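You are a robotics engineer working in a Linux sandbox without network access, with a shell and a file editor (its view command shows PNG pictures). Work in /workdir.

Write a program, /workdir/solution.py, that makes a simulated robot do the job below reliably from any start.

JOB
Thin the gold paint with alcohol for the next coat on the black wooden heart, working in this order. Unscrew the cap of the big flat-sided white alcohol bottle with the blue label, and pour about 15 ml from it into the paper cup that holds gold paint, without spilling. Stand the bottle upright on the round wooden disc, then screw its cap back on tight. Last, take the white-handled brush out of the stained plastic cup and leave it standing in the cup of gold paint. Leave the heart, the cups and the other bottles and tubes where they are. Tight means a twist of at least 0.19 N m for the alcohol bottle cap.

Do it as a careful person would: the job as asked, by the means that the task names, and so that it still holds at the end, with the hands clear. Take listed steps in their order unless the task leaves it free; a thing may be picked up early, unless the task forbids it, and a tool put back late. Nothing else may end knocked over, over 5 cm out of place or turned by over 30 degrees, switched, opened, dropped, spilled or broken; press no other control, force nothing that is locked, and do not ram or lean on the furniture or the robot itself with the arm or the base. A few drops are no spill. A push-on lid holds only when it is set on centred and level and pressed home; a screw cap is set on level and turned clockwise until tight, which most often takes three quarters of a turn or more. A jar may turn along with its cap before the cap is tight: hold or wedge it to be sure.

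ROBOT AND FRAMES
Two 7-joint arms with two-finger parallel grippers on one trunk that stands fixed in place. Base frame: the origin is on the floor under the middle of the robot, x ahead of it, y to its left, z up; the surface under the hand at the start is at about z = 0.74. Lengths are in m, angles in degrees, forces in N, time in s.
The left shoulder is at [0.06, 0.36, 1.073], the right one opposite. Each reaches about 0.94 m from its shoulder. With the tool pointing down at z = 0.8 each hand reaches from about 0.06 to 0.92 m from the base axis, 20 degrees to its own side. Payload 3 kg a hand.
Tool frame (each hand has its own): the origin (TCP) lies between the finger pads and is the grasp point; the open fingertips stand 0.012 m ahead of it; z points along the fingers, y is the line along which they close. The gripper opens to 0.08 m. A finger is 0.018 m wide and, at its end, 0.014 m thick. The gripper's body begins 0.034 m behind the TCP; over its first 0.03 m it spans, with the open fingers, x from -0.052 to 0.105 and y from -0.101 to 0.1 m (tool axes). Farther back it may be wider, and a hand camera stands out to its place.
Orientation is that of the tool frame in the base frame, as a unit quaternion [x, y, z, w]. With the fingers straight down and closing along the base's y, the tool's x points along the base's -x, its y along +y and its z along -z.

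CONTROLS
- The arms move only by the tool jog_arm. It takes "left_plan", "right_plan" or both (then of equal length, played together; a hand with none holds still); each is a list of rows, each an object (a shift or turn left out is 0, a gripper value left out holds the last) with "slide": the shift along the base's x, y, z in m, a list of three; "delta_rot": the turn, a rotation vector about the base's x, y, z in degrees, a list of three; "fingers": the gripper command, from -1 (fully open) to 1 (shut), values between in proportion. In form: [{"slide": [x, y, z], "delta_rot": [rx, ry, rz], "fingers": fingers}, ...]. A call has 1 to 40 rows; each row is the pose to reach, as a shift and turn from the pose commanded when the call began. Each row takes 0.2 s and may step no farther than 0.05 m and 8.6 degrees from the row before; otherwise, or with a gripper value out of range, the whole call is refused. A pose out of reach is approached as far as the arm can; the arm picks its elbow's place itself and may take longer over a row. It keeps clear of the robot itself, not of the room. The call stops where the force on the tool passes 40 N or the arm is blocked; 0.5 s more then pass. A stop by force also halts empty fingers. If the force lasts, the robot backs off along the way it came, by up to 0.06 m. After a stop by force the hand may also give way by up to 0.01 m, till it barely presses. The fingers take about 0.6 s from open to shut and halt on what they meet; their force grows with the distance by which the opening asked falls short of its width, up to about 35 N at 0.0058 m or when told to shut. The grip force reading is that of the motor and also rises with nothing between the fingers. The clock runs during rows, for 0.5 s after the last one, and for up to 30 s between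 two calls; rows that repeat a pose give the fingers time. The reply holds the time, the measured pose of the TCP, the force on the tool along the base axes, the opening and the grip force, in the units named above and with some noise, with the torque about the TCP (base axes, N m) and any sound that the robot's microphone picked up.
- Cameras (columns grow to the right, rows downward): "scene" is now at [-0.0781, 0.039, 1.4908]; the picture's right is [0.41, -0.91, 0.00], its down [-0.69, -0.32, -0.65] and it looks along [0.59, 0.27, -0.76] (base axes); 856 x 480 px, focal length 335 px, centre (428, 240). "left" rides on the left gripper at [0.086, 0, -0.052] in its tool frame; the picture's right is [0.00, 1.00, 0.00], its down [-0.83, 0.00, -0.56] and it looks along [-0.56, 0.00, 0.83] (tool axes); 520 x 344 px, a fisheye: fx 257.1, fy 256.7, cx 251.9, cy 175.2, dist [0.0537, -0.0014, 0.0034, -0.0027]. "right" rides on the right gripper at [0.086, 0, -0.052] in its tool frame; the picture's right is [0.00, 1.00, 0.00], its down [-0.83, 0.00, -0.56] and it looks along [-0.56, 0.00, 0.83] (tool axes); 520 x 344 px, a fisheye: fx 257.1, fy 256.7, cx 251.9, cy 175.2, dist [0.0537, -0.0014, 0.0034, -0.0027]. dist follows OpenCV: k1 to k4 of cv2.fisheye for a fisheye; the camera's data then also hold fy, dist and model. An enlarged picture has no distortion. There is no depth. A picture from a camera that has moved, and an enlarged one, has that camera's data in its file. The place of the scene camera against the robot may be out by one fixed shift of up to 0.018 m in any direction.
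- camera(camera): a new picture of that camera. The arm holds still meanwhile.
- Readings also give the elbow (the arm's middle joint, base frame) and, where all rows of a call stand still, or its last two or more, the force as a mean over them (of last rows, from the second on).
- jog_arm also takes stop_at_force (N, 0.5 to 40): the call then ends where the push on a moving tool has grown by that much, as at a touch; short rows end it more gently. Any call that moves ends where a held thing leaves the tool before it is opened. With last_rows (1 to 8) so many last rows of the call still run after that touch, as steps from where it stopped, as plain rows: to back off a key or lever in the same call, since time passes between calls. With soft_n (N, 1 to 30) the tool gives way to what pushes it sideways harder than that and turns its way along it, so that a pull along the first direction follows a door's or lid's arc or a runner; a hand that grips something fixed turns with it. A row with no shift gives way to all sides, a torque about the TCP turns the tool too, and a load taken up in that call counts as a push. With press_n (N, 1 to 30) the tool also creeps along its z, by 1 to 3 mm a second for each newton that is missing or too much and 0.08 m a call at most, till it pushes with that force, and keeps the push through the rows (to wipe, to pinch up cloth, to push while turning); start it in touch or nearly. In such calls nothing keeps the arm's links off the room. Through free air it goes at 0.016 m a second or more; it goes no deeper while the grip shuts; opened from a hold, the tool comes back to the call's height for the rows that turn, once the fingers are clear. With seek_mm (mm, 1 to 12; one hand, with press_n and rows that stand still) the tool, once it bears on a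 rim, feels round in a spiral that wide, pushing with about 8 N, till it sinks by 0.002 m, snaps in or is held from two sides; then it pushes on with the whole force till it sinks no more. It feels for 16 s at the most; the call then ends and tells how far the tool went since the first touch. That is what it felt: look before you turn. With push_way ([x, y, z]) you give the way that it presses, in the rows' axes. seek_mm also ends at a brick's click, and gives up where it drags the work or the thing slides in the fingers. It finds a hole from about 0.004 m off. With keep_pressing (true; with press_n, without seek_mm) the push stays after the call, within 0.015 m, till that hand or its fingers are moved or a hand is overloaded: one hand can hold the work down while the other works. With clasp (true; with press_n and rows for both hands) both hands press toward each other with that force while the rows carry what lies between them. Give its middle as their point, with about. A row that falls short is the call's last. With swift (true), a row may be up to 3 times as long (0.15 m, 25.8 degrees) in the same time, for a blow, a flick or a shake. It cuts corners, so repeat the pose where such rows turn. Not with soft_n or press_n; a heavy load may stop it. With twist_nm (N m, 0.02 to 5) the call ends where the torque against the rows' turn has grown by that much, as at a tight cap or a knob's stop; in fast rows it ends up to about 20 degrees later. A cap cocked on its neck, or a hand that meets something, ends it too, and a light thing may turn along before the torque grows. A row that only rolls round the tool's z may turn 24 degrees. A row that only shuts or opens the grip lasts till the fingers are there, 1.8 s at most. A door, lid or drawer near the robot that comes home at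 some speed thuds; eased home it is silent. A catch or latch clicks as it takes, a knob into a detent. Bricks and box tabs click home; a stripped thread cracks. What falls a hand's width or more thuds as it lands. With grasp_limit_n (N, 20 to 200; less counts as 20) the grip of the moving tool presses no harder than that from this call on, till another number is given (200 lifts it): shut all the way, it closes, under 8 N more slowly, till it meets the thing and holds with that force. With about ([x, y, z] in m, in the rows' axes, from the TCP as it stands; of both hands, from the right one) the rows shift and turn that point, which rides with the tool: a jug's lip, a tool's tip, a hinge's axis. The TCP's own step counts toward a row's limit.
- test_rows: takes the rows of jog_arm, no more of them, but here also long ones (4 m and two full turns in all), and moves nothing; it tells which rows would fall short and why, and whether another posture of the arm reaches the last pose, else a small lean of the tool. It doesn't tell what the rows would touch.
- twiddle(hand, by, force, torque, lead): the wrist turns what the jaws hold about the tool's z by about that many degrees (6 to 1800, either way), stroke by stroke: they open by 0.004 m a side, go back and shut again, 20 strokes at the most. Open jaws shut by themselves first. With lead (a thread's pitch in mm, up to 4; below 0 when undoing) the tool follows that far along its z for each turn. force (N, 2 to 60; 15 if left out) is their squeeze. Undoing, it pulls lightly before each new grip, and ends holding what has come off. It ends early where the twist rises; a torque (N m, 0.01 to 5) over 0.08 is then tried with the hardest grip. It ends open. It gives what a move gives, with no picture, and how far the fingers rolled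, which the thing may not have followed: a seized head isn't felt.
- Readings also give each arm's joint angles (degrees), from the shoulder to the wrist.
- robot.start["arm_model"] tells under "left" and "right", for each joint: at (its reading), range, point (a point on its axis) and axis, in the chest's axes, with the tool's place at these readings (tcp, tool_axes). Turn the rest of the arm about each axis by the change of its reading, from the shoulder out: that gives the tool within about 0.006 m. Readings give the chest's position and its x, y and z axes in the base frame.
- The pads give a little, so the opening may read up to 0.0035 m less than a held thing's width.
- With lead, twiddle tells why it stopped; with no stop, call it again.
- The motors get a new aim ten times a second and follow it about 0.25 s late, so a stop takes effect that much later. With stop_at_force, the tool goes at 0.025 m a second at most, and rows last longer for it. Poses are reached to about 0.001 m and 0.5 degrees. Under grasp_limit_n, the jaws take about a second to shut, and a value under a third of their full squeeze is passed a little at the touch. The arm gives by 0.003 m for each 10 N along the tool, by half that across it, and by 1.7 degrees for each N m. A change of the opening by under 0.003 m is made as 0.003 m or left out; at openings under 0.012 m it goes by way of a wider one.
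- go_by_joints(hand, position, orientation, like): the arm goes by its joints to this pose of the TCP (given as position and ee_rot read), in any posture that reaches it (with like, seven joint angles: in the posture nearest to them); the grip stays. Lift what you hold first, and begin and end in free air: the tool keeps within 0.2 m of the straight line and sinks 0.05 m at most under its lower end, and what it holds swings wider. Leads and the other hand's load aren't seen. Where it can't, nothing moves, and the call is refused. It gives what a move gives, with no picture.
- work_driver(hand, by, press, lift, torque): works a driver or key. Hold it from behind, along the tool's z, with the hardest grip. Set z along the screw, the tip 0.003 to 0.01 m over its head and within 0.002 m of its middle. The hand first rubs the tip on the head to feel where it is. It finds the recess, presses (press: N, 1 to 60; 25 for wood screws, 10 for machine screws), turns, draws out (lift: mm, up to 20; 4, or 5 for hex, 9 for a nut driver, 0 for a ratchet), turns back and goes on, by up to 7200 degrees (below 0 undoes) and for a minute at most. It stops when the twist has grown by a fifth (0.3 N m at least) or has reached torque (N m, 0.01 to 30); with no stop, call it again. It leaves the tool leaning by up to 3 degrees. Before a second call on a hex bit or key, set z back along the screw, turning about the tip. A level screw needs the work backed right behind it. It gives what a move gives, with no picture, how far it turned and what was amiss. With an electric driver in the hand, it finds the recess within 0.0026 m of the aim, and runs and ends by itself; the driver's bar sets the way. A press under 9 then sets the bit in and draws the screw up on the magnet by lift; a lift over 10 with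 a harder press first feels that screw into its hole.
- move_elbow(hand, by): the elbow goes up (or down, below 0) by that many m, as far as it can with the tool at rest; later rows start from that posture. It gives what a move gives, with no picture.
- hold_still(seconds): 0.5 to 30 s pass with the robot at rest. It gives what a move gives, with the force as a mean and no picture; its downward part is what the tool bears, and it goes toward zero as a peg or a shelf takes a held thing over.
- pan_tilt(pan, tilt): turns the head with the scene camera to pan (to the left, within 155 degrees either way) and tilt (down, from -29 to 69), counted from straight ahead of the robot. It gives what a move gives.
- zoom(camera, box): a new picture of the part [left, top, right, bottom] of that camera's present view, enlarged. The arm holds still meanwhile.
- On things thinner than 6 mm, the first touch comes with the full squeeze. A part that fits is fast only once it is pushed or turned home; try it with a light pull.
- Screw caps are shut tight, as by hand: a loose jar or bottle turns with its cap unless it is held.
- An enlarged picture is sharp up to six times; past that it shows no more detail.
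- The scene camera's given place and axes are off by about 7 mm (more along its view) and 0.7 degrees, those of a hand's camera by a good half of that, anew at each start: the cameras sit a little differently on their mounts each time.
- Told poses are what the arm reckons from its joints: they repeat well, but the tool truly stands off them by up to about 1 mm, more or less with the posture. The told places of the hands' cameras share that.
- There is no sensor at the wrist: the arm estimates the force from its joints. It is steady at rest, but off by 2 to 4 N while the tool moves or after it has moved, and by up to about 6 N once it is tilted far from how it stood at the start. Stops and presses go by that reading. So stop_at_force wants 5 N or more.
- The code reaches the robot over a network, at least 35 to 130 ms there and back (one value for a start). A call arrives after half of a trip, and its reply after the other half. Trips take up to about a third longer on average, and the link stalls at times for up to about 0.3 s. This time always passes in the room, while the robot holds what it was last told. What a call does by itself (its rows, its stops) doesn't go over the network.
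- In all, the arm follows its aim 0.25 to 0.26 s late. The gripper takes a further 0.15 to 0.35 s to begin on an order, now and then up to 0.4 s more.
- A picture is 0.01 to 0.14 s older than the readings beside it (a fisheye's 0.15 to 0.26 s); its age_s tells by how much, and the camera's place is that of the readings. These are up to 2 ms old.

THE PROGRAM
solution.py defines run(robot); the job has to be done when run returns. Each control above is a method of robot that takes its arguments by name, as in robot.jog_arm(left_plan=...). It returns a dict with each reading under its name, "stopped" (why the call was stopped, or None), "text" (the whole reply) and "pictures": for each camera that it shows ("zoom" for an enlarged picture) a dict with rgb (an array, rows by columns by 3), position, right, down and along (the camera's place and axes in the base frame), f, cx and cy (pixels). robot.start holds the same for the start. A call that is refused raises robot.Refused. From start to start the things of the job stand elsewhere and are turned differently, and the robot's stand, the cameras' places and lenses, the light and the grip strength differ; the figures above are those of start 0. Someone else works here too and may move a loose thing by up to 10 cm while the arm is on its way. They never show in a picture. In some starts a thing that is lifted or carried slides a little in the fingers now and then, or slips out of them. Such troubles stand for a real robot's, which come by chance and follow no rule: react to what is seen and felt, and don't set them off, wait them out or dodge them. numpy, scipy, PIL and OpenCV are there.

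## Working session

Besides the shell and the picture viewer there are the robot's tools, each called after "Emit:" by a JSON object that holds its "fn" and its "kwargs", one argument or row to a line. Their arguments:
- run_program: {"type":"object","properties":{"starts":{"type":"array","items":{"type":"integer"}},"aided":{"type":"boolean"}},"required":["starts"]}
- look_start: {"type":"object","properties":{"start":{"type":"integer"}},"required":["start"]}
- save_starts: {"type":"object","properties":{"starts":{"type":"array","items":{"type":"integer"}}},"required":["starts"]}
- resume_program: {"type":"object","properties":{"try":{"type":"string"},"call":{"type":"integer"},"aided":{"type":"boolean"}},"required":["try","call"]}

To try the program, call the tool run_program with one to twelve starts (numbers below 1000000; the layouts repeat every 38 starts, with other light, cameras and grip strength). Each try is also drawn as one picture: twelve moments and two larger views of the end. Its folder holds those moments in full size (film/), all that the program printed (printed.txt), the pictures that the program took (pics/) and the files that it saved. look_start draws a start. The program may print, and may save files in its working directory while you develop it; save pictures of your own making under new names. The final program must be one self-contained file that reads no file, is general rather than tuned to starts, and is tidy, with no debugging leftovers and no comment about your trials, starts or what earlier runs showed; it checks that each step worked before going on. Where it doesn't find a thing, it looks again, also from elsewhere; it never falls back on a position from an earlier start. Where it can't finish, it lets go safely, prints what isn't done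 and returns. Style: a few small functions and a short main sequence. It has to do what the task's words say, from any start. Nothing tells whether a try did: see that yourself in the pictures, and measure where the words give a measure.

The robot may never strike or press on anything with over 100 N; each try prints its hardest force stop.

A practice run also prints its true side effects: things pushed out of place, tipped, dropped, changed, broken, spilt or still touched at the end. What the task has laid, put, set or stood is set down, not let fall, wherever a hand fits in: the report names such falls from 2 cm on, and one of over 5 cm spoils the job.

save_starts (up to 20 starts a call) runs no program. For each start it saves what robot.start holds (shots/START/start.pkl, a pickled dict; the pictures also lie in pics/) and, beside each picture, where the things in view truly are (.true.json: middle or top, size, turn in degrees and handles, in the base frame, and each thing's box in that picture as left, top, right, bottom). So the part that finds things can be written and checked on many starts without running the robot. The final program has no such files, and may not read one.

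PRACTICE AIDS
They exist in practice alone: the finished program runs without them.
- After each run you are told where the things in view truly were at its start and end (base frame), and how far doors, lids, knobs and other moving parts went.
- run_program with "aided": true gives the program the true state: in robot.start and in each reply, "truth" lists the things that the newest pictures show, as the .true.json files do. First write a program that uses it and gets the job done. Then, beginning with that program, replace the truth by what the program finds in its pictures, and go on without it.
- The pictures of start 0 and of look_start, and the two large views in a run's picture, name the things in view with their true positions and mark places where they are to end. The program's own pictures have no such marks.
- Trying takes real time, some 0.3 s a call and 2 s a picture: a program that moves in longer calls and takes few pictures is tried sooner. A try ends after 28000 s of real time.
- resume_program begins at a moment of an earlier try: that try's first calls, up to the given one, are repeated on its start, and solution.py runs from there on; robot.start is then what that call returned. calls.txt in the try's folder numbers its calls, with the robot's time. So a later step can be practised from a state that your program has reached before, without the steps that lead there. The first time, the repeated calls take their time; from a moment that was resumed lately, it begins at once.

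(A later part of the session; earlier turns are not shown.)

```bash
cd /workdir; cat src/10_base.py src/20_arm.py
```

```text
"""Thin the gold paint: open the alcohol bottle, pour 15 ml, stand it on the disc, cap it, move the brush.

The hand cameras survey the table, calibrate themselves on it and map what stands there.
Every reach is then planned against that map, and every step is checked by sight or touch.
"""
import copy
import functools
import itertools

import cv2
import numpy as np
from scipy import ndimage, optimize, spatial
from scipy.spatial.transform import Rotation

TABLE = 0.74
UP = np.array([0.0, 0.0, 1.0])
RNG = np.random.default_rng(0)


class Trouble(Exception):
    """A step could not be done."""


# ---------------------------------------------------------------- geometry

def unit(v):
    v = np.asarray(v, float)
    return v / (np.linalg.norm(v, axis=-1, keepdims=True) + 1e-12)


def turn(x=0.0, y=0.0, z=0.0):
    """The pose that turns by this rotation vector (degrees)."""
    return pose(rotation=Rotation.from_rotvec([x, y, z], degrees=True).as_matrix())


def pose(position=(0, 0, 0), rotation=np.eye(3)):
    T = np.eye(4)
    T[:3, :3], T[:3, 3] = rotation, position
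    return T


def apply(T, points):
    """Points (n, 3) carried by one pose or by a stack of poses."""
    return points @ np.swapaxes(T[..., :3, :3], -1, -2) + T[..., None, :3, 3]


def raised(T, height):
    return pose(UP * height) @ T


def difference(a, b):
    """Shift and rotation vector (degrees) that lead from pose a to pose b."""
    rotation = Rotation.from_matrix(b[:3, :3] @ a[:3, :3].T)
    return b[:3, 3] - a[:3, 3], rotation.as_rotvec(degrees=True)


def between(a, b, count):
    """count poses on the straight way from a (left out) to b."""
    shift, spin = difference(a, b)
    return [pose(a[:3, 3] + s * shift, turn(*s * spin)[:3, :3] @ a[:3, :3])
            for s in np.linspace(0, 1, count + 1)[1:]]


def slant(pitch, camera_up=True):
    """A tool that points along +x, pitch degrees below level, its jaws closing level."""
    return turn(y=90 + pitch) @ turn(z=180 * camera_up)


def ring(radius, height=0.0, count=32):
    a = np.linspace(0, 2 * np.pi, count, endpoint=False)
    return np.stack([radius * np.cos(a), radius * np.sin(a), np.full(count, height)], 1)


def ranked(scores, limit=None):
    """Indices of the finite scores, best first."""
    order = np.argsort(-scores)
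    return order[np.isfinite(scores[order])][:limit]


# ---------------------------------------------------------------- the arms

CAMERA = pose([0.086, 0, -0.052]) @ turn(y=-34.25) @ turn(z=90)   # in the tool frame
# Balls that cover the hand: x, y, z in the tool frame, and radius.
HAND = np.array([(0, y, z, 0.024) for z in (-0.056, -0.092) for y in np.linspace(-0.083, 0.083, 7)]
                + [(0, 0, z, 0.048) for z in (-0.135, -0.175, -0.215, -0.255)]
                + [(-0.039, y, z, 0.018) for y in (-0.0105, 0.0105) for z in (-0.0525, -0.0735)]
                + [(0.092, 0, -0.065, 0.021), (0.058, 0, -0.082, 0.013), (0, -0.068, -0.128, 0.029), (0, 0.068, -0.128, 0.029)])
# Balls that cover the links: at a joint, then so far along two joint axes (mirrored for the other arm), and radius.
LINKS = [(1, 1, 0.06, 2, 0, 0.08), (1, 1, -0.06, 2, 0, 0.08), (2, 1, 0, 2, 0, 0.07),
         (3, 3, 0.055, 4, 0, 0.072), (3, 3, -0.055, 4, 0, 0.072),
         (4, 4, 0.37, 5, 0, 0.065), (4, 4, 0.30, 5, 0, 0.062), (4, 4, 0.24, 5, 0.005, 0.06),
         (4, 4, 0.18, 5, 0.045, 0.052), (4, 4, 0.12, 5, 0.072, 0.046), (4, 4, 0.06, 5, 0.082, 0.05),
         (4, 4, 0, 5, 0.075, 0.062), (4, 4, 0, 5, 0.01, 0.058)]
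FINGER = [(0.007, 0.005, 0.012), (0.011, -0.007, 0.014), (0.019, -0.02, 0.016), (0.024, -0.032, 0.016)]
NO_LOAD = np.zeros((0, 4))
OPEN = 0.08
PARKED = np.array([-40, -38, 0, 132, 0, 86, -40.0])


class Arm:
    """One arm: its kinematics, its clearance from the room, and its moves."""

    def __init__(self, robot, state, side, room):
        self.robot, self.state, self.side, self.room = robot, state, side, room
        self.sign = 1 if side == 'left' else -1
        model, chest = state['arm_model'][side], np.array(state['chest position'])
        self.zero = np.array(model['at'])
        self.low, self.high = np.array(model['range']).T
        self.points, self.axes = model['point'] + chest, unit(model['axis'])
        self.tool = pose(model['tcp'] + chest, Rotation.from_matrix(np.transpose(model['tool_axes'])).as_matrix())
        self.column = np.array([(*self.points[0, :2], z, 0.095) for z in np.arange(TABLE + 0.05, 1.1, 0.07)])
        self.rest = self.bulk(PARKED, opening=OPEN, load=NO_LOAD)
        self.other = None
        self.held = None
        self.grasp = np.eye(4)       # pose of what the hand holds, in the tool frame
        self.mount = np.eye(4)       # true pose of the hand camera in its nominal frame

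    def read(self, name):
        return np.array(self.state[f'{self.side}_{name}'])

    @property
    def joints(self):
        return self.read('joint angles')

    @property
    def pose(self):
        return pose(self.read('position'), Rotation.from_quat(self.read('ee_rot')).as_matrix())

    @property
    def load(self):
        return NO_LOAD if self.held is None else self.held.carried(self.grasp)

    def forward(self, q):
        """Tool poses, joint points and joint axes for the postures q (n, 7)."""
        angles = np.radians(np.atleast_2d(q) - self.zero)[:, :, None, None]
        R, t = np.tile(np.eye(3), (len(angles), 1, 1)), np.zeros((len(angles), 3))
        points, axes = np.empty((2, len(angles), 7, 3))
        for i, (point, axis) in enumerate(zip(self.points, self.axes)):
            K = np.cross(np.eye(3), axis)
            points[:, i], axes[:, i] = R @ point + t, R @ axis
            R = R @ (np.eye(3) + np.sin(angles[:, i]) * K + (1 - np.cos(angles[:, i])) * (K @ K))
            t = points[:, i] - R @ point
        T = np.tile(np.eye(4), (len(angles), 1, 1))
        T[:, :3, :3], T[:, :3, 3] = R, t
        return T @ self.tool, points, axes

    def solve(self, q, error, rows=slice(0, 6), rounds=6):
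        """Least joint steps, as the robot takes them, that cancel these rows of error(tool poses)."""
        for _ in range(rounds):
            T, points, axes = self.forward(q)
            J = np.concatenate([np.cross(axes, T[:, None, :3, 3] - points), axes], 2)[:, :, rows]
            e = error(T)
            gram = J.transpose(0, 2, 1) @ J + 1e-4 * np.eye(J.shape[2])
            step = np.degrees(J @ np.linalg.solve(gram, e[..., None]))[..., 0]
            q = np.clip(q + step / np.maximum(1, np.abs(step).max(1, keepdims=True) / 25), self.low, self.high)
        return q, np.abs(e).max(1) < 0.002

    def inverse(self, goals, q, rounds=6):
        def error(T):
            spin = Rotation.from_matrix(goals[:, :3, :3] @ T[:, :3, :3].transpose(0, 2, 1))
            return np.concatenate([goals[:, :3, 3] - T[:, :3, 3], spin.as_rotvec()], 1)
        return self.solve(q, error, rounds=rounds)

    def balls(self, q, opening=None, load=None):
        """Centres (n, k, 3) and radii (k) of balls over the links, the hand and its load, in that order."""
        half = (self.read('opening') if opening is None else opening) / 2
        fingers = [(0, s * (half + y), z, 0.012) for s in (-1, 1) for y, z in ((0.006, 0.003), (0.017, -0.021))]
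        carried = np.vstack([HAND, fingers, self.load if load is None else load])
        T, points, axes = self.forward(q)
        links = [points[:, j] + self.sign * (s * axes[:, a] - t * axes[:, b]) for j, a, s, b, t, _ in LINKS]
        centres = np.concatenate([np.stack(links, 1), apply(T, carried[:, :3])], 1)
        return centres, np.concatenate([[link[-1] for link in LINKS], carried[:, 3]])

    def outline(self):
        """Balls (base frame) that cover what the hand camera sees of its own fingers."""
        half = self.read('opening') / 2
        balls = np.array([(0, s * (half + y), z, r) for s in (-1, 1) for y, z, r in FINGER])
        return np.column_stack([apply(self.pose, balls[:, :3]), balls[:, 3]])

    def bulk(self, q=None, **how):
        """Balls (base frame) that cover the arm in these postures, or in its present one."""
        centres, radii = self.balls(self.joints if q is None else q, **how)
        return np.column_stack([centres.reshape(-1, 3), np.tile(radii, len(centres))])

    def clearance(self, q, opening=None, load=None, skip=(), partner=None, exact=False):
        """How far each posture keeps from the room (but for the things in skip) and from the robot.

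        partner holds the balls to assume for the other arm. In exact moves the hand may come nearer."""
        centres, radii = self.balls(q, opening, load)
        body = len(LINKS) + len(HAND)
        rest = np.vstack([self.other.column, self.other.bulk() if partner is None else partner])
        gaps = ball_distance(centres, rest) - radii
        gaps[:, 2:] = np.minimum(gaps[:, 2:], self.room.distance(centres[:, 2:], [*skip, self.held, self.other.held]) - radii[2:])
        gaps[:, 8:] = np.minimum(gaps[:, 8:], ball_distance(centres[:, 8:], self.column) - radii[8:] - 0.01)
        gaps[:, len(LINKS):] *= 1 + 0.3 * exact
        gaps[:, body:body + 4] *= 1 + 1.5 * exact
        return np.minimum(gaps.min(1), (centres[:, :body, 2] - radii[:body] - TABLE).min(1) * (1 + 1.5 * exact))

    def trace(self, paths, q, need, how):
        """Follow each path from near its posture in q: the score, whether the margins are kept, and the postures.

        The score grows with the clearance and with the room left in the joints."""
        q, alive = self.inverse(paths[:, 0], q, 22)
        ways, score, kept = np.repeat(q[:, None], paths.shape[1], 1), np.full(len(q), np.inf), alive.copy()
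        for step in range(paths.shape[1]):
            i = np.flatnonzero(alive)
            if not len(i):
                break
            last = ways[i, step - 1]
            ways[i, step], reached = self.inverse(paths[i, step], last, 5)
            q = ways[i, step]
            room = np.minimum(np.minimum(q - self.low, self.high - q).min(1), q[:, 3] - 30)
            gap = self.clearance(q, exact=True, **how)
            alive[i] = reached & (gap > need - 0.03) & (np.abs(q - last).max(1) < 35)
            kept[i] &= (gap > need) & (room > 500 * need)
            score[i] = np.minimum(score[i], np.minimum(gap / 0.03, 1) + np.minimum(0.6, np.minimum(room / 40, room / 10 - 0.9)))
        return np.where(alive, score - 0.0006 * np.abs(ways[:, 0] - self.joints).sum(1), -np.inf), kept & alive, ways

    def postures(self, paths, need=0.01, seeds=12, **how):
        """For each path of tool poses (c, m, 4, 4), the score of the best way along it (-inf: none) and its postures.

        The search begins with random postures and then varies the most promising ones."""
        which = np.repeat(np.arange(len(paths)), seeds)
        q = RNG.uniform(self.low, self.high, (len(which), 7)) * [.6, .9, .7, 1, 1, .9, 1]
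        q[:, 3], q[::seeds] = 110, self.joints
        best, ways = np.full(len(paths), -np.inf), np.zeros((*paths.shape[:2], 7))
        for spread in (25, 10, 0):
            score, kept, found = self.trace(paths[which], q, need, how)
            for i in ranked(np.where(kept, score, -np.inf)):
                if score[i] > best[which[i]]:
                    best[which[i]], ways[which[i]] = score[i], found[i]
            order = ranked(score)
            firsts = np.sort(np.unique(which[order], return_index=True)[1])
            parents = np.repeat(order[firsts][:len(paths) // 6 + 3], seeds)
            if not len(parents):
                break
            which, q = which[parents], found[parents, 0] + RNG.normal(0, spread, (len(parents), 7))
        return best, ways

    def vantages(self, target, bearings=range(0, 360, 30), slopes=(45, 60, 75), reaches=(0.28, 0.38, 0.52), partner=None):
        """Postures, with their scores, in which the hand camera has a free sight of the target."""
        offsets = np.array([(turn(z=bearing) @ turn(y=-slope))[:3, 0] * reach
                            for bearing, slope, reach in itertools.product(bearings, slopes, reaches)])
        lines = target + np.linspace(0.35, 1, 12)[:, None] * offsets[:, None]
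        partner = self.other.bulk() if partner is None else partner
        free = np.minimum(self.room.distance(lines), ball_distance(lines, partner)).min(1)
        tools = aimed(target + offsets, target)
        scores, ways = self.postures(tools[:, None], need=0.015, seeds=3, partner=partner)
        merits = np.where(free > 0.01, np.minimum(free / 0.04, 1), -np.inf) - 4 * np.linalg.norm(offsets, axis=1)
        return scores + np.repeat(merits, len(tools) // len(free)), ways

    def route(self, goal, upright=None, count=24):
        """Postures that lead clear of everything to the posture goal, or None.

        upright is a direction in the tool frame that has to keep pointing up."""
        ends = np.array([self.joints, goal])
        heights = self.forward(ends)[0][:, 2, 3]
        s = np.linspace(0, 1, count)
        need = np.minimum(0.025, self.clearance(ends) - 0.002)
        if need[1] < -0.002:
            return None
        need = np.minimum(0.025, np.minimum(need[0] + 0.1 * s, need[1] + 0.1 * (1 - s)))
        for tries, spread in ((12, 10), (120, 45), (400, 80)):
            bend = np.linspace(0, 1, tries)[:, None, None] * np.sin(np.pi * s)[:, None]
            q = ends[0] + np.outer(s, ends[1] - ends[0]) + bend * RNG.normal(0, spread, (tries, 1, 7))
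            z = (np.interp(s, [0, 1], heights) + bend[..., 0] * RNG.uniform(0, 0.3, (tries, 1))).ravel()

            def error(T):
                lean = [] if upright is None else np.cross(T[:, :3, :3] @ upright, UP).T[:2]
                return np.column_stack([z - T[:, 2, 3], *lean])
            q, ok = self.solve(q.reshape(-1, 7), error, slice(2, 3 if upright is None else 5), 10)
            ok &= self.clearance(q) > np.tile(need, tries)
            q = q.reshape(tries, count, 7)
            q[:, -1] = goal
            steps = np.abs(np.diff(q, axis=1)).max(2)
            good = ok.reshape(tries, count)[:, 1:-1].all(1) & (steps.max(1) < 22)
            if good.any():
                return q[np.where(good, steps.sum(1), np.inf).argmin()]
        return None

    def call(self, control, **arguments):
        reply = getattr(self.robot, control)(**arguments)
        self.state.update(reply)
        if self.held is not None:
            self.held.pose = self.pose @ self.grasp
        return reply

    def follow(self, route, upright=None):
        """Drive along a route in hops short enough to stay on it."""
        tools, at = self.forward(route)[0], 0

        def straight(end):
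            line = self.forward(np.linspace(route[at], route[end], end - at + 1))[0]
            stray = np.abs(line - tools[at:end + 1]).max(0)
            return stray[:3, 3].max() < 0.008 and stray[:3, :3].max() < (0.1 if upright is None else 0.05)
        while at < len(route) - 1:
            at = next(end for end in range(len(route) - 1, at, -1) if end == at + 1 or straight(end))
            reply = self.call('go_by_joints', hand=self.side, position=tools[at, :3, 3].tolist(),
                              orientation=Rotation.from_matrix(tools[at, :3, :3]).as_quat().tolist(),
                              like=route[at].tolist())
            if reply['stopped']:
                raise Trouble(f'the {self.side} arm was stopped on its way: {reply["stopped"]}')

    def travel(self, scores, ways):
        """Go to the start of the best of these ways that can be reached; tells which."""
        upright = self.pose[2, :3] if isinstance(self.held, Bottle) else None
        for i in ranked(scores, 8):
            route = self.route(ways[i, 0], upright)
            if route is not None:
                try:
                    self.follow(route, upright)
                    return i
                except self.robot.Refused:
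                    continue
        raise Trouble(f'the {self.side} arm finds no clear way')

    def move(self, *goals, speed=0.1, spin=25, opening=None, **options):
        """Straight moves through the goals at speed (m/s) and spin (degrees/s); tells why it stopped."""
        poses = [self.pose]
        for goal in goals:
            shift, angle = map(np.linalg.norm, difference(poses[-1], goal))
            poses += between(poses[-1], goal, int(np.ceil(max(shift / speed, angle / spin, 0.01) / 0.2)))
        grip = {} if opening is None else {'fingers': 1 - 2 * opening / OPEN}
        for i in range(0, len(poses) - 1, 40):
            steps = [difference(poses[i], p) for p in poses[i + 1:i + 41]]
            rows = [{'slide': s.tolist(), 'delta_rot': r.tolist(), **grip} for s, r in steps]
            reply = self.call('jog_arm', **{f'{self.side}_plan': rows}, **options)
            if reply['stopped']:
                return reply['stopped']
            if 'out of reach' in reply['text'] and np.linalg.norm(difference(self.pose, poses[i + len(rows)])[0]) > 0.003:
                raise Trouble(f'the {self.side} arm falls short')
        return None

    def grip(self, opening, **options):
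        """Set the jaws (0 shuts them); tells how far open they then are."""
        self.call('jog_arm', **{f'{self.side}_plan': [{'fingers': 1 - 2 * opening / OPEN}]}, **options)
        return float(self.read('opening'))

    def hold(self, thing):
        """Count the thing, as it now lies, as part of the hand."""
        self.held, self.grasp = thing, np.linalg.inv(self.pose) @ thing.pose

    def release(self, opening):
        self.held = None
        self.grip(opening)

    def lower(self, depth):
        """Sink by depth at most, till the hand or its load bears on something; tells whether it did."""
        goal = raised(self.pose, -depth)
        for _ in range(4):
            height = self.pose[2, 3]
            stopped = self.move(goal, speed=0.01, stop_at_force=6)
            if not stopped or height - self.pose[2, 3] < 0.002:
                break
        return bool(stopped)

    def picture(self):
        self.call('hold_still', seconds=0.5)
        return View(self.robot.camera(camera=self.side)['pictures'][self.side], self)

    def look(self, thing):
        """A picture, and an enlarged one of the thing."""
        view = self.picture()
        return [view, view.enlarged((thing.place + thing.top) / 2, 0.045 + 0.3 * thing.circle[1] + thing.circle[0])]

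    def park(self, alone=False):
        """Go up and out of the way; if the other arm bars that, it goes first."""
        try:
            if np.abs(self.joints - PARKED).max() > 8:
                self.travel(np.zeros(1), PARKED[None, None])
        except Trouble:
            if alone:
                raise
            self.other.park(True)
            self.park(True)


def aimed(eyes, targets, rolls=range(0, 360, 30)):
    """Tool poses that put the hand camera at each eye, facing its target, in each of the rolls."""
    eyes, targets = np.broadcast_arrays(np.atleast_2d(eyes), targets)
    along = unit(targets - eyes)
    right = unit(np.cross(along, [0.6, 0.8, 0]))
    cameras = np.array([pose(*p) for p in zip(eyes, np.stack([right, np.cross(along, right), along], 2))])
    tools = np.array([turn(z=roll) @ turn(x=-10) @ np.linalg.inv(CAMERA) for roll in rolls])
    return (cameras[:, None] @ tools).reshape(-1, 4, 4)


def ball_distance(points, balls):
    """Distance of each point from the nearest of the balls (m, 4)."""
    parts = np.array_split(points.reshape(-1, 3), points.size * len(balls) // 6000000 + 1)
    gaps = [(spatial.distance.cdist(part, balls[:, :3]) - balls[:, 3]).min(1) for part in parts]
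    return np.concatenate(gaps).reshape(points.shape[:-1])
```

```bash
cd /workdir; cat src/25_view.py src/28_things.py src/29_calibrate.py
```

```text
# ---------------------------------------------------------------- pictures

FAR = 9.0


def blur(image, sigma):
    return cv2.GaussianBlur(image, (0, 0), sigma)


class View:
    """A picture of a hand camera, and the way between its pixels and the base frame."""

    def __init__(self, picture, arm):
        self.arm, self.tool = arm, arm.pose
        axes = Rotation.from_matrix(np.column_stack([picture[k] for k in ('right', 'down', 'along')]))
        self.nominal = pose((self.tool @ CAMERA)[:3, 3], axes.as_matrix())
        self.focal = np.array([picture['f'], picture.get('fy') or picture['f']])
        self.centre = np.array([picture['cx'], picture['cy']]) - 0.5
        self.lens = np.array(picture['dist']) if picture.get('model') == 'fisheye' else None
        self.develop(picture['rgb'])
        self.depth = self.free_depth()
        self.clear = np.float32(self.depth == FAR)

    def develop(self, rgb):
        self.colour = np.ascontiguousarray(rgb, np.float32)
        self.grey = self.colour.mean(2)
        self.soft = blur(self.colour, 0.7 if self.lens is not None else 1.0)

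    @property
    def pose(self):
        return self.nominal @ self.arm.mount

    @property
    def eye(self):
        return self.pose[:3, 3]

    def project(self, points):
        T = self.pose
        local = (points - T[:3, 3]) @ T[:3, :3]
        across = np.hypot(local[..., 0], local[..., 1]) + 1e-9
        angle = np.minimum(np.arctan2(across, local[..., 2]), 1.5)
        reach = np.tan(angle) if self.lens is None else angle * np.polyval([*self.lens[::-1], 1], angle ** 2)
        return self.centre + self.focal * local[..., :2] * (reach / across)[..., None]

    def bearings(self, pixels):
        """Directions of these pixels in the camera's own frame."""
        flat = (pixels - self.centre) / self.focal
        reach = np.linalg.norm(flat, axis=-1, keepdims=True) + 1e-9
        angle = np.arctan(reach)
        for _ in range(0 if self.lens is None else 8):
            angle = reach / np.polyval([*self.lens[::-1], 1], angle ** 2)
        return np.concatenate([flat / reach * np.sin(angle), np.cos(angle)], -1)

    def sample(self, image, points):
        """What image holds where the points (n, m, 3) appear; 0 outside the picture."""
        return cv2.remap(image, self.project(points).astype(np.float32), None, cv2.INTER_LINEAR)

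    def enlarged(self, point, radius):
        """A new, enlarged picture of what lies within radius of the point."""
        size = np.array(self.grey.shape[::-1])
        half = np.clip(self.focal[0] * radius / np.linalg.norm(point - self.eye), 44, size.min() / 2 - 1)
        middle = np.clip(self.project(point), half, size - half)
        box = [int(v) for v in (*middle - half, *middle + half)]
        return View(self.arm.robot.zoom(camera=self.arm.side, box=box)['pictures']['zoom'], self.arm)

    def papery(self):
        """1 where the picture is bright and has no colour of its own."""
        light = blur(self.colour, 1)
        return ((light.min(2) > 0.8 * light.max(2)) & (light.mean(2) > 0.7 * np.percentile(self.grey, 95))
                & (light.mean(2) > 130)).astype(np.float32)

    def balanced(self):
        """The picture's colours as shares of the paper's white."""
        paper = self.colour[self.papery() * self.clear > 0]
        return self.soft / (np.median(paper, 0) if len(paper) > 500 else np.float32(200))

    def free_depth(self):
        """How far each pixel sees before the robot or the lens's rim covers the room."""
        depth = np.zeros(self.grey.shape, np.float32)
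        depth[2:-2, 2:-2] = FAR
        if self.lens is not None:
            depth[self.bearings(np.moveaxis(np.indices(depth.shape)[::-1], 0, -1))[..., 2] < 0.52] = 0
        for *centre, radius in np.vstack([self.arm.other.bulk(load=NO_LOAD) + [0, 0, 0, 0.004], self.arm.outline()]):
            along = unit(centre - self.eye)
            if along @ self.pose[:3, 2] > 0.3:
                across = unit(np.cross(along, [0.3, 0.5, 0.1]))
                edge = self.project(centre + ring(radius, count=12) @ [across, np.cross(along, across), along])
                depth = np.minimum(depth, cv2.fillConvexPoly(np.full_like(depth, FAR), np.clip(edge, -9999, 9999).astype(np.int32),
                                                             np.linalg.norm(centre - self.eye) - radius / 2))
        return depth


# ---------------------------------------------------------------- the things of the job

def slab(half_x, half_y, corner, height):
    """A level rectangle with rounded corners."""
    round_part = ring(corner, height, 24) @ turn(z=7.5)[:3, :3]
    return round_part + np.sign(round_part) * [half_x - corner, half_y - corner, 0]


def drum(radius, low, high):
    return np.vstack([ring(radius, low), ring(radius, high)])


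class Thing:
    """A thing of known shape. Its outlines in a picture are those of its convex parts."""

    parts = ()           # point sets in the thing's own frame
    solids = ()          # upright blocks that hold it: half sizes x and y, corner radius, foot, top
    balls = NO_LOAD      # balls that cover it while it is carried
    free = (0, 1)        # what a fit may change: shifts x, y, z, then turns about x, y, z
    circle = None        # radius and height of the level circle by which it is spotted
    floor = TABLE        # the height of what it stands on
    yaws = (0,)          # the turns in which it looks different

    def __init__(self, where=np.eye(4)):
        self.pose = where

    @property
    def place(self):
        return self.pose[:3, 3]

    @property
    def top(self):
        return self.pose[:3] @ [0, 0, self.circle[1], 1]

    def carried(self, grasp):
        return np.column_stack([apply(grasp, self.balls[:, :3]), self.balls[:, 3]])

    def distance(self, points):
        local, gaps = (points - self.place) @ self.pose[:3, :3], []
        for half_x, half_y, corner, foot, top in self.solids:
            out = np.maximum(np.abs(local - UP * (foot + top) / 2) - [half_x - corner, half_y - corner, (top - foot) / 2], 0)
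            gaps.append(np.hypot(np.maximum(np.hypot(out[..., 0], out[..., 1]) - corner, 0), out[..., 2]))
        return np.min(gaps, 0)

    def outline(self, view, count=48):
        """Points (own frame) on the outlines that this view shows, and the outlines' normals in the picture."""
        points, normals, covers = [], [], []
        for part in self.parts:
            pixels = view.project(apply(self.pose, part)).astype(np.float32)
            hull = cv2.convexHull(pixels, returnPoints=False)[:, 0]
            hull = np.append(hull, hull[0])
            run = np.append(0, np.cumsum(np.linalg.norm(np.diff(pixels[hull], axis=0), axis=1)))
            steps = np.linspace(0, run[-1], count, endpoint=False)
            on = np.stack([np.interp(steps, run, column) for column in part[hull].T], 1)
            pixels = view.project(apply(self.pose, on))
            shown = [all(cv2.pointPolygonTest(cover, tuple(p), True) < -1 for cover in covers) for p in pixels]
            points.append(on[shown])
            normals.append(unit(np.roll(pixels, 1, 0) - np.roll(pixels, -1, 0))[shown, ::-1] * [-1, 1])
            if np.ptp(part[:, 2]) > 0:
                covers.append(pixels.astype(np.float32))
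        return np.vstack(points), np.vstack(normals)

    def edges(self, view, reach):
        """Outline points, their normals, the nearest good edge of each within reach (m), and its weight."""
        points, normals = self.outline(view)
        pixels = view.project(apply(self.pose, points))
        ranges = np.linalg.norm(apply(self.pose, points) - view.eye, axis=1)
        scale = view.focal[0] / np.linalg.norm(self.place - view.eye)
        step = max(0.5, reach * scale / 12)
        span = np.arange(-15, 16) * step
        lines = (pixels[:, None] + span[:, None] * normals[:, None]).astype(np.float32)
        seen = cv2.remap(view.depth, lines, None, cv2.INTER_NEAREST).min(1) > ranges
        profile = cv2.remap(view.soft, lines, None, cv2.INTER_LINEAR)
        slope = np.linalg.norm(ndimage.gaussian_filter1d(profile, 1, axis=1, order=1, mode='nearest'), axis=2)
        slope /= min(step, 1) * (profile.mean((1, 2))[:, None] + 20)
        peak = (slope == ndimage.maximum_filter1d(slope, 3, axis=1))
        merit = (peak * slope / (slope + 0.06) * np.exp(-0.5 * (span / max(reach * scale * 0.6, 1.2)) ** 2))[:, 1:-1]
        best, rows = merit.argmax(1) + 1, np.arange(len(points))
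        a, b, c = (slope[rows, best + k] for k in (-1, 0, 1))
        offset = span[best] + step * ((c - a) / np.maximum(4 * b - 2 * a - 2 * c, 1e-6)).clip(-1, 1)
        weight = b ** 2 / (b ** 2 + 0.02 ** 2) * (merit.max(1) > 0)
        return points[seen], normals[seen], (pixels + offset[:, None] * normals)[seen], weight[seen], scale

    def choose(self, poses, views):
        """Take the one of these poses in which the outlines meet the most edges."""
        def support(where):
            self.pose = where
            return np.concatenate([self.edges(view, 0.002)[3] for view in views] + [np.zeros(20)]).mean()
        self.pose = max(poses, key=support)

    def fit(self, views, reach=0.006, free=None):
        """Move the thing till its outlines lie on edges of the views; tells what share of them then does."""
        free, share = list(free or self.free), 0.0
        for reach in np.geomspace(reach, 0.001, 6):
            found = [(view, *self.edges(view, reach)) for view in views]
            weight = np.concatenate([f[4] for f in found])
            if len(weight) < 12:
                return 0.0

            def moved(x):
                change = np.zeros(6)
                change[free] = x
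                return self.pose @ pose(change[:3] / 1000) @ turn(*change[3:])

            def misses(x):
                T = moved(x)
                return np.concatenate([((view.project(apply(T, points)) - edge) * normals).sum(1)
                                       / max(reach * scale / 3, 0.5) for view, points, normals, edge, _, scale in found])
            x = optimize.least_squares(lambda x: np.append(misses(x) * weight, x / 10), np.zeros(len(free)),
                                       loss='cauchy', max_nfev=8).x
            share = np.mean(weight * (np.abs(misses(x)) < 1.5))
            self.pose = moved(x)
        return share

    def examine(self, views, place):
        """Fit the thing to the views, standing near this place; tells how well it fits."""
        heading = np.degrees(np.arctan2(self.pose[1, 0], self.pose[0, 0]))
        self.choose([pose(place) @ turn(z=heading + yaw) for yaw in self.yaws], views)
        return self.fit(views, 0.004)


class Pads(Thing):
    """The dark pads of the open fingers."""
    CORNERS = np.array([(6.5, 40, 12), (6.5, 50.5, 12), (9.3, 48.8, -4.2), (9.3, 40, -4.2)]) / 1000
    parts = [np.vstack([CORNERS, CORNERS * [-1, 1, 1]])]
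    parts += [parts[0] * [1, -1, 1]]
    free = (0, 1, 2)


class Disc(Thing):
    name = 'wooden disc'
    parts = [ring(0.05, 0.006)]
    solids = [(0.05, 0.05, 0.05, 0, 0.006)]
    circle = (0.05, 0.006)

    def coloured(self, red, green, blue):
        return red > 0.55 and 0.12 < 1 - blue / red < 0.5


class Cup(Thing):
    name = 'cup of gold paint'
    parts = [ring(0.0255, 0.055)]
    solids = [(0.0285, 0.0285, 0.0285, 0, 0.056)]
    circle = (0.0255, 0.055)

    def coloured(self, red, green, blue):
        return red < 0.8 and red - blue > 0.35 * red and green - blue > 0.12 * red


class Brush(Thing):
    """Its frame begins at the tip of the hairs and runs up the black ferrule and the white handle."""
    name = 'brush'
    parts = [np.vstack([drum(0.0039, 0.085, 0.14), ring(0.003, 0.069), ring(0.002, 0.16)]), drum(0.0027, 0.044, 0.069)]
    solids = [(0.004, 0.004, 0.004, 0, 0.16)]
    balls = np.array([(0, 0, z, 0.006) for z in np.arange(0.004, 0.16, 0.014)])
    free = (0, 1, 2, 3, 4)

    def likeness(self, views):
        """How much brighter the handle shows than the ferrule."""
        axis = apply(self.pose, np.outer([0.052, 0.06, 0.086, 0.1, 0.115, 0.13], UP))[None]
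        light = np.median([view.sample(view.balanced, axis)[0].min(1) for view in views], 0)
        return light[2:].min() - light[:2].min()

    def lean_in(self, cup, views):
        """Find the brush leaning on the rim of this cup; tells how well it shows there."""
        poses = [pose(cup.place) @ turn(z=bearing) @ cup.rest for bearing in range(0, 360, 4)]
        self.choose(sorted(poses, key=lambda where: Brush(where).likeness(views))[-12:], views)
        return min(self.fit(views, 0.003), self.likeness(views))


class Tumbler(Thing):
    name = 'stained cup with the brush'
    parts = [ring(0.0272, 0.061)]
    solids = [(0.028, 0.028, 0.028, 0, 0.062)]
    circle = (0.0272, 0.061)
    rest = pose([-0.014, 0, 0.0047]) @ turn(y=30)     # how a brush leans in it

    def __init__(self, brush):
        super().__init__()
        self.brush = brush

    def coloured(self, red, green, blue):
        return 0.3 < red < 0.9 and 0.65 * red < green < 1.05 * red and blue > 0.9 * green

    def examine(self, views, place):
        return min(super().examine(views, place), self.brush.lean_in(self, views))


class Cap(Thing):
    name = 'cap'
    parts = [ring(0.0138, 0.015), drum(0.0145, 0, 0.014)]
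    solids = [(0.0145, 0.0145, 0.0145, 0, 0.015)]
    balls = np.array([(0, 0, 0.0075, 0.016)])
    circle = (0.0142, 0.014)

    def coloured(self, red, green, blue):
        return min(red, green, blue) > max(0.6, 0.85 * max(red, green, blue))


class Bottle(Thing):
    name = 'alcohol bottle'
    BODY = np.vstack([slab(0.038, 0.0253, 0.014, 0.004), slab(0.038, 0.0253, 0.014, 0.1265), ring(0.013, 0.149)])
    CAPPED = [part + 0.154 * UP for part in Cap.parts] + [BODY]
    OPEN = [ring(0.0104, 0.166), drum(0.0114, 0.15, 0.166), BODY]
    solids = [(0.038, 0.0255, 0.01, 0, 0.128), (0.027, 0.02, 0.012, 0.128, 0.143), (0.0145, 0.0145, 0.0145, 0.143, 0.169)]
    balls = np.array([(x, y, z, 0.013) for x in (-0.026, 0, 0.026) for y in (-0.0135, 0.0135)
                      for z in np.linspace(0.011, 0.117, 6)] + [(0, 0, 0.128, 0.022), (0, 0, 0.156, 0.014)])
    free = (0, 1, 5)
    yaws = range(-90, 90, 10)
    capped = True

    @property
    def parts(self):
        return self.CAPPED if self.capped else self.OPEN

    @property
    def circle(self):
        return (0.0142, 0.168) if self.capped else (0.0104, 0.166)

    def coloured(self, red, green, blue):
        return Cap.coloured(self, red, green, blue) if self.capped else max(red, green, blue) < 0.75


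# ---------------------------------------------------------------- calibration of the hand cameras

def pad_sighting(views):
    """Where the TCP is told to be and where the finger pads show it, both from the camera."""
    view = copy.copy(views[0])
    view.develop(np.percentile([v.colour for v in views], 75, axis=0))
    view.depth = np.full_like(view.depth, FAR)
    points, normals = Pads(view.tool).outline(view)
    shifts = np.array(list(itertools.product(np.arange(-0.015, 0.016, 0.0015), repeat=3)))
    pixels = view.project(apply(view.tool, points + shifts[:, None]))
    dark, bright = (cv2.remap(np.log(view.grey + 20), (pixels + k * normals).astype(np.float32), None, cv2.INTER_LINEAR)
                    for k in (-3, 3))
    pads = Pads(view.tool @ pose(shifts[(bright - dark).sum(1).argmax()]))
    pads.fit([view], 0.002)
    return apply(np.linalg.inv(view.pose), np.array([view.tool[:3, 3], pads.place]))


def matched_rays(views):
    """For pairs of views, the bearings of the features that show in both."""
    sift, found, pairs = cv2.SIFT_create(contrastThreshold=0.02), [], []
    for view in views:
        large, mask = (cv2.resize(a.astype(np.uint8), None, fx=2, fy=2) for a in (view.grey, view.clear))
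        keys, looks = sift.detectAndCompute(large, mask)
        if len(keys) > 8:
            found.append((view, view.bearings(cv2.KeyPoint_convert(keys) / 2 - 0.375), looks))
    for (a, rays_a, looks_a), (b, rays_b, looks_b) in itertools.combinations(found, 2):
        if 0.1 < np.linalg.norm(a.eye - b.eye) < 0.5:
            i = np.array([(m.queryIdx, m.trainIdx) for m, n in cv2.BFMatcher().knnMatch(looks_a, looks_b, 2)
                          if m.distance < 0.75 * n.distance], int).reshape(-1, 2)
            pairs.append((a, b, rays_a[i[:, 0]], rays_b[i[:, 1]]))
    return pairs


def calibrate(views, arms):
    """Find how the cameras truly sit: their place from the pads, their turn from matched features."""
    sightings = [pad_sighting([view for view in views if view.arm is arm]) for arm in arms]
    pairs = matched_rays(views)

    def misses(x):
        for arm, (told, seen), spin in zip(arms, sightings, x.reshape(-1, 3)):
            arm.mount = pose(told) @ turn(*spin) @ pose(-seen)
        out = []
        for a, b, rays_a, rays_b in pairs:
            p, q, base = rays_a @ a.pose[:3, :3].T, rays_b @ b.pose[:3, :3].T, b.eye - a.eye
            m, n = np.cross(base, p), np.cross(base, q)
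            out.append(np.degrees((m * q).sum(1) / np.sqrt((m * m + n * n).sum(1))))
        return np.concatenate(out)

    x = np.zeros(3 * len(arms))
    for gate in (1.5, 0.5, 0.25):
        near = np.abs(misses(x)) < gate
        x = optimize.least_squares(lambda x: np.append(misses(x)[near], x / 10), x, loss='cauchy', f_scale=gate / 5).x
    misses(x)
```

```bash
cd /workdir; cat src/30_room.py src/35_survey.py src/40_handling.py
```

```text
# ---------------------------------------------------------------- the map of the room

def level_grid(centre, reach, height, step=0.002):
    a = np.arange(-reach, reach + step / 2, step)
    return np.stack(np.broadcast_arrays(centre[0] + a[:, None], centre[1] + a, height), -1)


def stereo(views, step=0.002):
    """Points on the edges that three nearby views show, found by sweeping a level plane."""
    eye, flats = views[0].eye, []
    grid = level_grid(eye, 0.62, TABLE, step)
    for view in views:
        flat = np.log(view.sample(view.colour, grid) + 12).mean(2)
        clear = cv2.erode(view.sample(view.clear, grid), np.ones((11, 11)))
        flats.append((blur(flat, 0.8) - blur(flat, 3), clear))
    first, seen = flats[0]
    energy, gains = blur(first * first, 2.2), np.arange(0.3, 2.5, 0.025)
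    match = np.zeros((len(gains), *first.shape), np.float32)
    for (k, gain), (view, images) in itertools.product(enumerate(gains), zip(views[1:], flats[1:])):
        base = view.eye - eye
        scale = (view.eye[2] - TABLE) / (eye[2] - TABLE + base[2] * gain)
        x, y = base[:2] * (1 - scale * gain) / step + (1 - scale) * (len(grid) - 1) / 2
        other, clear = (cv2.warpAffine(image, np.array([[scale, 0, y], [0, scale, x]]), first.shape,
                                       flags=cv2.INTER_LINEAR | cv2.WARP_INVERSE_MAP) for image in images)
        match[k] += clear * blur(first * other, 2.2) / np.sqrt(energy * blur(other * other, 2.2) + 1e-12) / 2
    best = match.argmax(0).clip(1, len(gains) - 2)[None]
    a, b, c = (np.take_along_axis(match, best + k, 0)[0] for k in (-1, 0, 1))
    for k in range(-4, 5):
        np.put_along_axis(match, (best + k).clip(0, len(gains) - 1), -1, 0)
    gain = gains[best[0]] + 0.025 * ((c - a) / np.maximum(4 * b - 2 * a - 2 * c, 1e-6)).clip(-1, 1)
    good = (b > 0.85) & (1 - match.max(0) > 2.5 * (1 - b)) & (seen > 0.99)
    good &= (energy > 0.004 ** 2) & (first ** 2 > 0.5 * energy)
    return eye + (grid - eye)[good] / gain[good][:, None]


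def sights(stations, points):
    """How many of the stations have each point (n, m, 3) in all their views."""
    return sum(np.min([view.sample(view.clear, points) for view in views], 0) for views in stations)


def agreed(stations):
    """The stereo points that another station found as well, or that no other one could see."""
    clouds, kept = [stereo(views) for views in stations], []
    for i, cloud in enumerate(clouds):
        others = spatial.cKDTree(np.vstack(clouds[:i] + clouds[i + 1:]))
        shared = np.isfinite(others.query(cloud, [4], distance_upper_bound=0.012)[0][:, 0])
        rest = stations[:i] + stations[i + 1:]
        alone = np.concatenate([sights(rest, part[None])[0] for part in np.array_split(cloud, 9)]) < 0.5
        kept.append(cloud[shared | alone])
    return np.vstack(kept)


class Room:
    """Distance to what stands on and round the table: a height map, and shapes for the things of the job."""

    STEP = 0.006
    CELLS = level_grid([0.6, 0], 0.96, TABLE, STEP)
    UNSEEN = 1.0

    def __init__(self):
        self.things = []
        self.paper = np.zeros(self.CELLS.shape[:2], bool)
        self.set_height(np.full(self.paper.shape, self.UNSEEN))

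    def index(self, points):
        return (points - self.CELLS[0, 0])[..., :3] / self.STEP

    def set_height(self, height):
        self.height = height
        levels = np.arange(TABLE, 1.15, self.STEP)
        solid = (levels < height[..., None]) & (height[..., None] > TABLE + 0.014)
        self.field = (ndimage.distance_transform_edt(~solid) * self.STEP).astype(np.float32)

    def distance(self, points, skip=()):
        gap = ndimage.map_coordinates(self.field, np.moveaxis(self.index(points), -1, 0), order=1, mode='nearest')
        for thing in self.things:
            if thing not in skip:
                gap = np.minimum(gap, thing.distance(points))
        return gap

    def survey(self, stations):
        """Map what the stations show."""
        self.points = agreed(stations)
        seen = sum(views[0].sample(views[0].clear, self.CELLS) for views in stations)
        self.white = sum(views[0].sample(views[0].clear * views[0].papery(), self.CELLS) for views in stations)
        self.paper = (self.white > 0.6 * seen) & (seen > 1.5)
        self.known = (sights(stations, self.CELLS + 0.18 * UP) > 0.5) | ndimage.maximum_filter(self.paper, 21)
        self.erase(*self.things)

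    def erase(self, *things):
        """Leave these things out of the height map, for their own shapes stand for them."""
        for thing in things:
            height = self.points[:, 2] - TABLE
            beneath = thing.distance(self.points - np.outer(height, UP))
            own = (beneath < np.where(height < 0.035, 0.02, 0.003)) | (thing.distance(self.points) < np.where(height > 0.09, 0.035, 0.012))
            self.points = self.points[~own]
            self.white[thing.distance(self.CELLS) < 0.02] = 1
        i, j = self.index(self.points).round().astype(int).clip(0, len(self.paper) - 1).T[:2]
        top = np.zeros(self.paper.shape)
        np.maximum.at(top, (i, j), np.maximum(self.points[:, 2], TABLE))
        top[(self.white > 0.5) & (top == 0)] = TABLE
        nearest = ndimage.distance_transform_edt(top == 0, return_distances=False, return_indices=True)
        height = np.where(top > 0, top, ndimage.maximum_filter(top, 5)[tuple(nearest)])
        self.set_height(np.where(self.known, height, np.maximum(height, self.UNSEEN)))

    def spots(self, radius, arms, skip=(), count=90):
        """Some places on the bare table, near enough to these arms, with this much room round them."""
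        places = self.CELLS[ndimage.distance_transform_edt(self.paper) * self.STEP > min(radius, 0.05)]
        for arm in arms:
            places = places[np.linalg.norm(places - arm.points[0], axis=1) < 0.94]
        return RNG.permutation(places[self.distance(places + 0.02 * UP, skip) > radius])[:count]


# ---------------------------------------------------------------- finding the things

def station(arm):
    """Three pictures from places a little apart."""
    home, views = arm.pose, [arm.picture()]
    for shift in ([-0.05, 0, 0], [0, 0.05 * arm.sign * np.sign(0.36 - arm.sign * home[1, 3]), 0]):
        arm.move(pose(shift) @ home, speed=0.25)
        views.append(arm.picture())
    return views


def tour(arm, count=9):
    """Stations that between them show all that this arm reaches, each part several times."""
    cells = level_grid([0.64, arm.sign * 0.3], 0.44, TABLE + 0.17, 0.04).reshape(-1, 3)
    cells = cells[np.linalg.norm(cells - arm.points[0], axis=1) < 1.08]
    eyes = np.array([(x, arm.sign * y, 1.24) for x in (0.28, 0.46, 0.64, 0.8) for y in (0.1, 0.32, 0.54)])
    leans = np.vstack([np.zeros(3), ring(0.2, count=6)]) - 0.5 * UP
    tools = aimed(np.repeat(eyes, len(leans), 0), (eyes[:, None] + leans).reshape(-1, 3), range(0, 360, 45))
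    scores, postures = arm.postures(tools[:, None], need=0.02, seeds=4)
    probe = arm.picture()
    shown = probe.sample(cv2.erode(probe.clear, np.ones((41, 41))), apply(probe.tool @ np.linalg.inv(tools), cells))
    shown *= np.linalg.norm(cells - (tools @ CAMERA)[:, None, :3, 3], axis=2) < 0.5
    wanted, stations = np.ones(len(cells)), []
    for _ in range(count):
        gain = shown @ wanted
        i = arm.travel(0.15 * scores + gain / gain[np.isfinite(scores)].max(), postures)
        stations.append(station(arm))
        wanted *= 1 - 0.7 * shown[i]
        scores[np.abs(tools - tools[i]).max((1, 2)) < 0.4] -= 2
    return stations


def circles(views, radius, height, centre, reach, step=0.002):
    """Where level circles of this radius show at this height: places, strengths and the colours within."""
    grid = level_grid(centre, reach, height, step)
    total = np.zeros((*grid.shape[:2], 6), np.float32)
    for view in views:
        weight = cv2.erode(view.sample(view.clear, grid), np.ones((5, 5)))
        weight *= (np.linalg.norm(grid - view.eye, axis=2) < 1.45 * (view.eye[2] - height)) / (view.eye[2] - height)
        flat = view.sample(view.balanced, grid)
        gx, gy = (cv2.Sobel(np.log(flat + 0.1), cv2.CV_32F, *d, scale=1 / 8) for d in ((0, 1), (1, 0)))
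        power = (gx * gx + gy * gy).sum(2) + 0.015 ** 2
        slopes = [(gx * gx - gy * gy).sum(2) / power, (2 * gx * gy).sum(2) / power]
        total += weight[..., None] * np.dstack([np.ones_like(power), *slopes, flat])
    x, y, _ = np.moveaxis(level_grid([0, 0], round(radius / step + 3) * step, 0, step), 2, 0)
    rim, angle = np.exp(-0.5 * ((np.hypot(x, y) - radius) / step * 1.5) ** 2), 2 * np.arctan2(y, x)
    seen, a, b = (cv2.filter2D(total[..., i], -1, k * rim / rim.sum())
                  for i, k in enumerate((1, np.cos(angle), np.sin(angle))))
    strength = (a + b) / (np.maximum(seen, 0) + 3)
    within = cv2.filter2D(total, -1, 1.0 * (np.hypot(x, y) < 0.7 * radius))
    peaks = (strength == ndimage.maximum_filter(strength, 9)) & (strength > 0.15)
    order = np.argsort(-strength[peaks])
    return grid[peaks][order], strength[peaks][order], (within[peaks][:, 3:] / within[peaks][:, :1])[order]


def find(thing, views, centre, reach):
    """Place the thing where these views show it, within reach of centre; tells whether they do."""
    radius, height = thing.circle
    height = height + thing.floor
    spots = [(place, strength) for place, strength, colour in zip(*circles(views, radius, height, centre, reach + radius))
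             if thing.coloured(*colour) and np.linalg.norm((place - centre)[:2]) < reach]
    results = []
    for place, strength in spots[:8]:
        if strength > 0.6 * spots[0][1]:
            shown = [view for view in views if view.sample(view.clear, place[None, None]) > 0.5]
            near = sorted(shown or views, key=lambda view: np.linalg.norm(view.eye - place))[:8]
            trial = copy.deepcopy(thing)
            share = trial.examine(near, place - UP * thing.circle[1])
            results.append((share * strength, share, near, place))
    _, share, near, place = max(results, key=lambda result: result[0], default=(0, 0, None, None))
    return share > (0.2 if reach < 0.02 else 0.35) and thing.examine(near, place - UP * thing.circle[1]) > 0


def survey(arms, things):
    """Look the table over with both hand cameras; find the things and map the rest."""
    stations, missing = [], things
    for _ in range(2):
        fresh = []
        for arm in arms:
            arm.other.park()
            fresh += tour(arm)
        stations += fresh
        calibrate([views[0] for views in fresh], arms)
        views = [view for views in fresh for view in views[:2]]
        missing = [thing for thing in missing if not find(thing, views, np.array([0.62, 0, 0]), 0.64)]
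        if not missing:
            return arms[0].room.survey(stations)
    raise Trouble(f'the {missing[0].name} is nowhere to be seen')


# ---------------------------------------------------------------- looking, picking up and putting down

def search(thing, arm, views):
    """Find a thing that is not where it was: in the views at hand, else from above and ever farther round."""
    centre = thing.top
    arms = [each for each in (arm, arm.other) if each.held is None] or [arm]
    for reach, slopes, reaches in ((0.13, (65, 85), (0.3, 0.4)), (0.2, (50, 65, 80), (0.36, 0.46)), (0.45, (55, 75), (0.5,))):
        find(thing, views, centre, reach)
        arm, (scores, ways) = max(((arm, arm.vantages(centre, slopes=slopes, reaches=reaches)) for arm in arms),
                                  key=lambda choice: choice[1][0].max())
        views = []
        for _ in range(3):
            if np.isfinite(scores).any():
                arm.travel(scores, ways)
                views.append(arm.picture())
                eyes = (arm.forward(ways[:, 0])[0] @ CAMERA)[:, :3, 3]
                scores[np.linalg.norm(eyes - views[-1].eye, axis=1) < 0.12] = -np.inf
        if views and find(thing, views, centre, reach):
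            arm.room.erase(thing)
            return arm.park()
    raise Trouble(f'the {thing.name} is nowhere to be seen')


def unmoved(thing, arm):
    """Look whether the thing is still about where it was; either way, its pose is brought up to date."""
    before, views = thing.pose, arm.look(thing)
    if find(thing, views, thing.place, 0.012) and np.linalg.norm(difference(before, thing.pose)[1]) < 12:
        return True
    search(thing, arm, views)
    return False


def approach(arm, thing, paths, watched=False, merits=0, **how):
    """Go to the start of the best of these tool paths (in the thing's frame); tells which.

    From there the thing is seen to be in place, by this hand or, if watched, by the other one."""
    for _ in range(4):
        arm.other.park()
        scores, ways = arm.postures(thing.pose @ paths, skip=[thing], **how)
        i = arm.travel(scores + merits, ways)
        if watched:
            arm.other.travel(*arm.other.vantages(thing.top, partner=arm.bulk(ways[i])))
        if unmoved(thing, arm.other if watched else arm):
            return i
    raise Trouble(f'the {thing.name} does not stay in its place')


def from_above(tools, heights=(0.06, 0)):
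    """Paths that pass straight over each of these tool poses at these heights."""
    return np.stack([raised(tools, height) for height in heights], 1)


def standing(places, step=20):
    """Upright poses at these places, in all headings."""
    return np.array([pose(place) @ turn(z=yaw) for place in np.atleast_2d(places) for yaw in range(0, 360, step)])


def grasp(arm, thing, width):
    """Shut the jaws on the thing."""
    if abs(arm.grip(0) - width + 0.0008) > 0.003:
        raise Trouble(f'the fingers miss the {thing.name}')
    arm.hold(thing)


def lift(arm, height):
    """Lift what the hand holds, gently at first."""
    start = arm.pose
    if arm.move(raised(start, 0.015), speed=0.02) or arm.move(raised(start, height), speed=0.08):
        raise Trouble(f'the {arm.side} hand is stopped as it lifts')


def slid(arm, views):
    """See how the bottle now sits in this hand; tells how far its top has moved in it."""
    bottle, before = arm.held, arm.held.pose
    bottle.choose([before @ pose(UP * -depth) for depth in np.arange(-0.003, 0.04, 0.003)], views)
    if bottle.fit(views, 0.004, free=(0, 1, 2, 4)) < 0.3:
        bottle.pose = before
        raise Trouble('the bottle does not show in the hand')
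    arm.hold(bottle)
    return np.linalg.norm((bottle.pose - before) @ [0, 0, 0.166, 1])


def set_down(arm, place, opening):
    """From above, lower what the hand holds to this pose, and let go once it bears on something."""
    thing, tool = arm.held, place @ np.linalg.inv(arm.grasp)
    arm.move(raised(tool, 0.06), raised(tool, 0.03), speed=0.06)
    if not arm.lower(0.04):
        raise Trouble(f'the {thing.name} finds nothing to stand on')
    arm.release(opening)
    thing.pose, thing.floor = place, place[2, 3]


def put_away(arm, places, opening, merits=0):
    """Carry what the hand holds to the best of these poses, set it down and draw back."""
    scores, ways = arm.postures(from_above(places @ np.linalg.inv(arm.grasp)), seeds=12, opening=opening)
    set_down(arm, places[arm.travel(scores + merits, ways)], opening)
    withdraw(arm)


def withdraw(arm):
    """Draw the open hand back and up from what it held, and park it."""
    arm.move(raised(arm.pose @ pose(UP * -0.04), 0.03), speed=0.06)
    arm.park()
```

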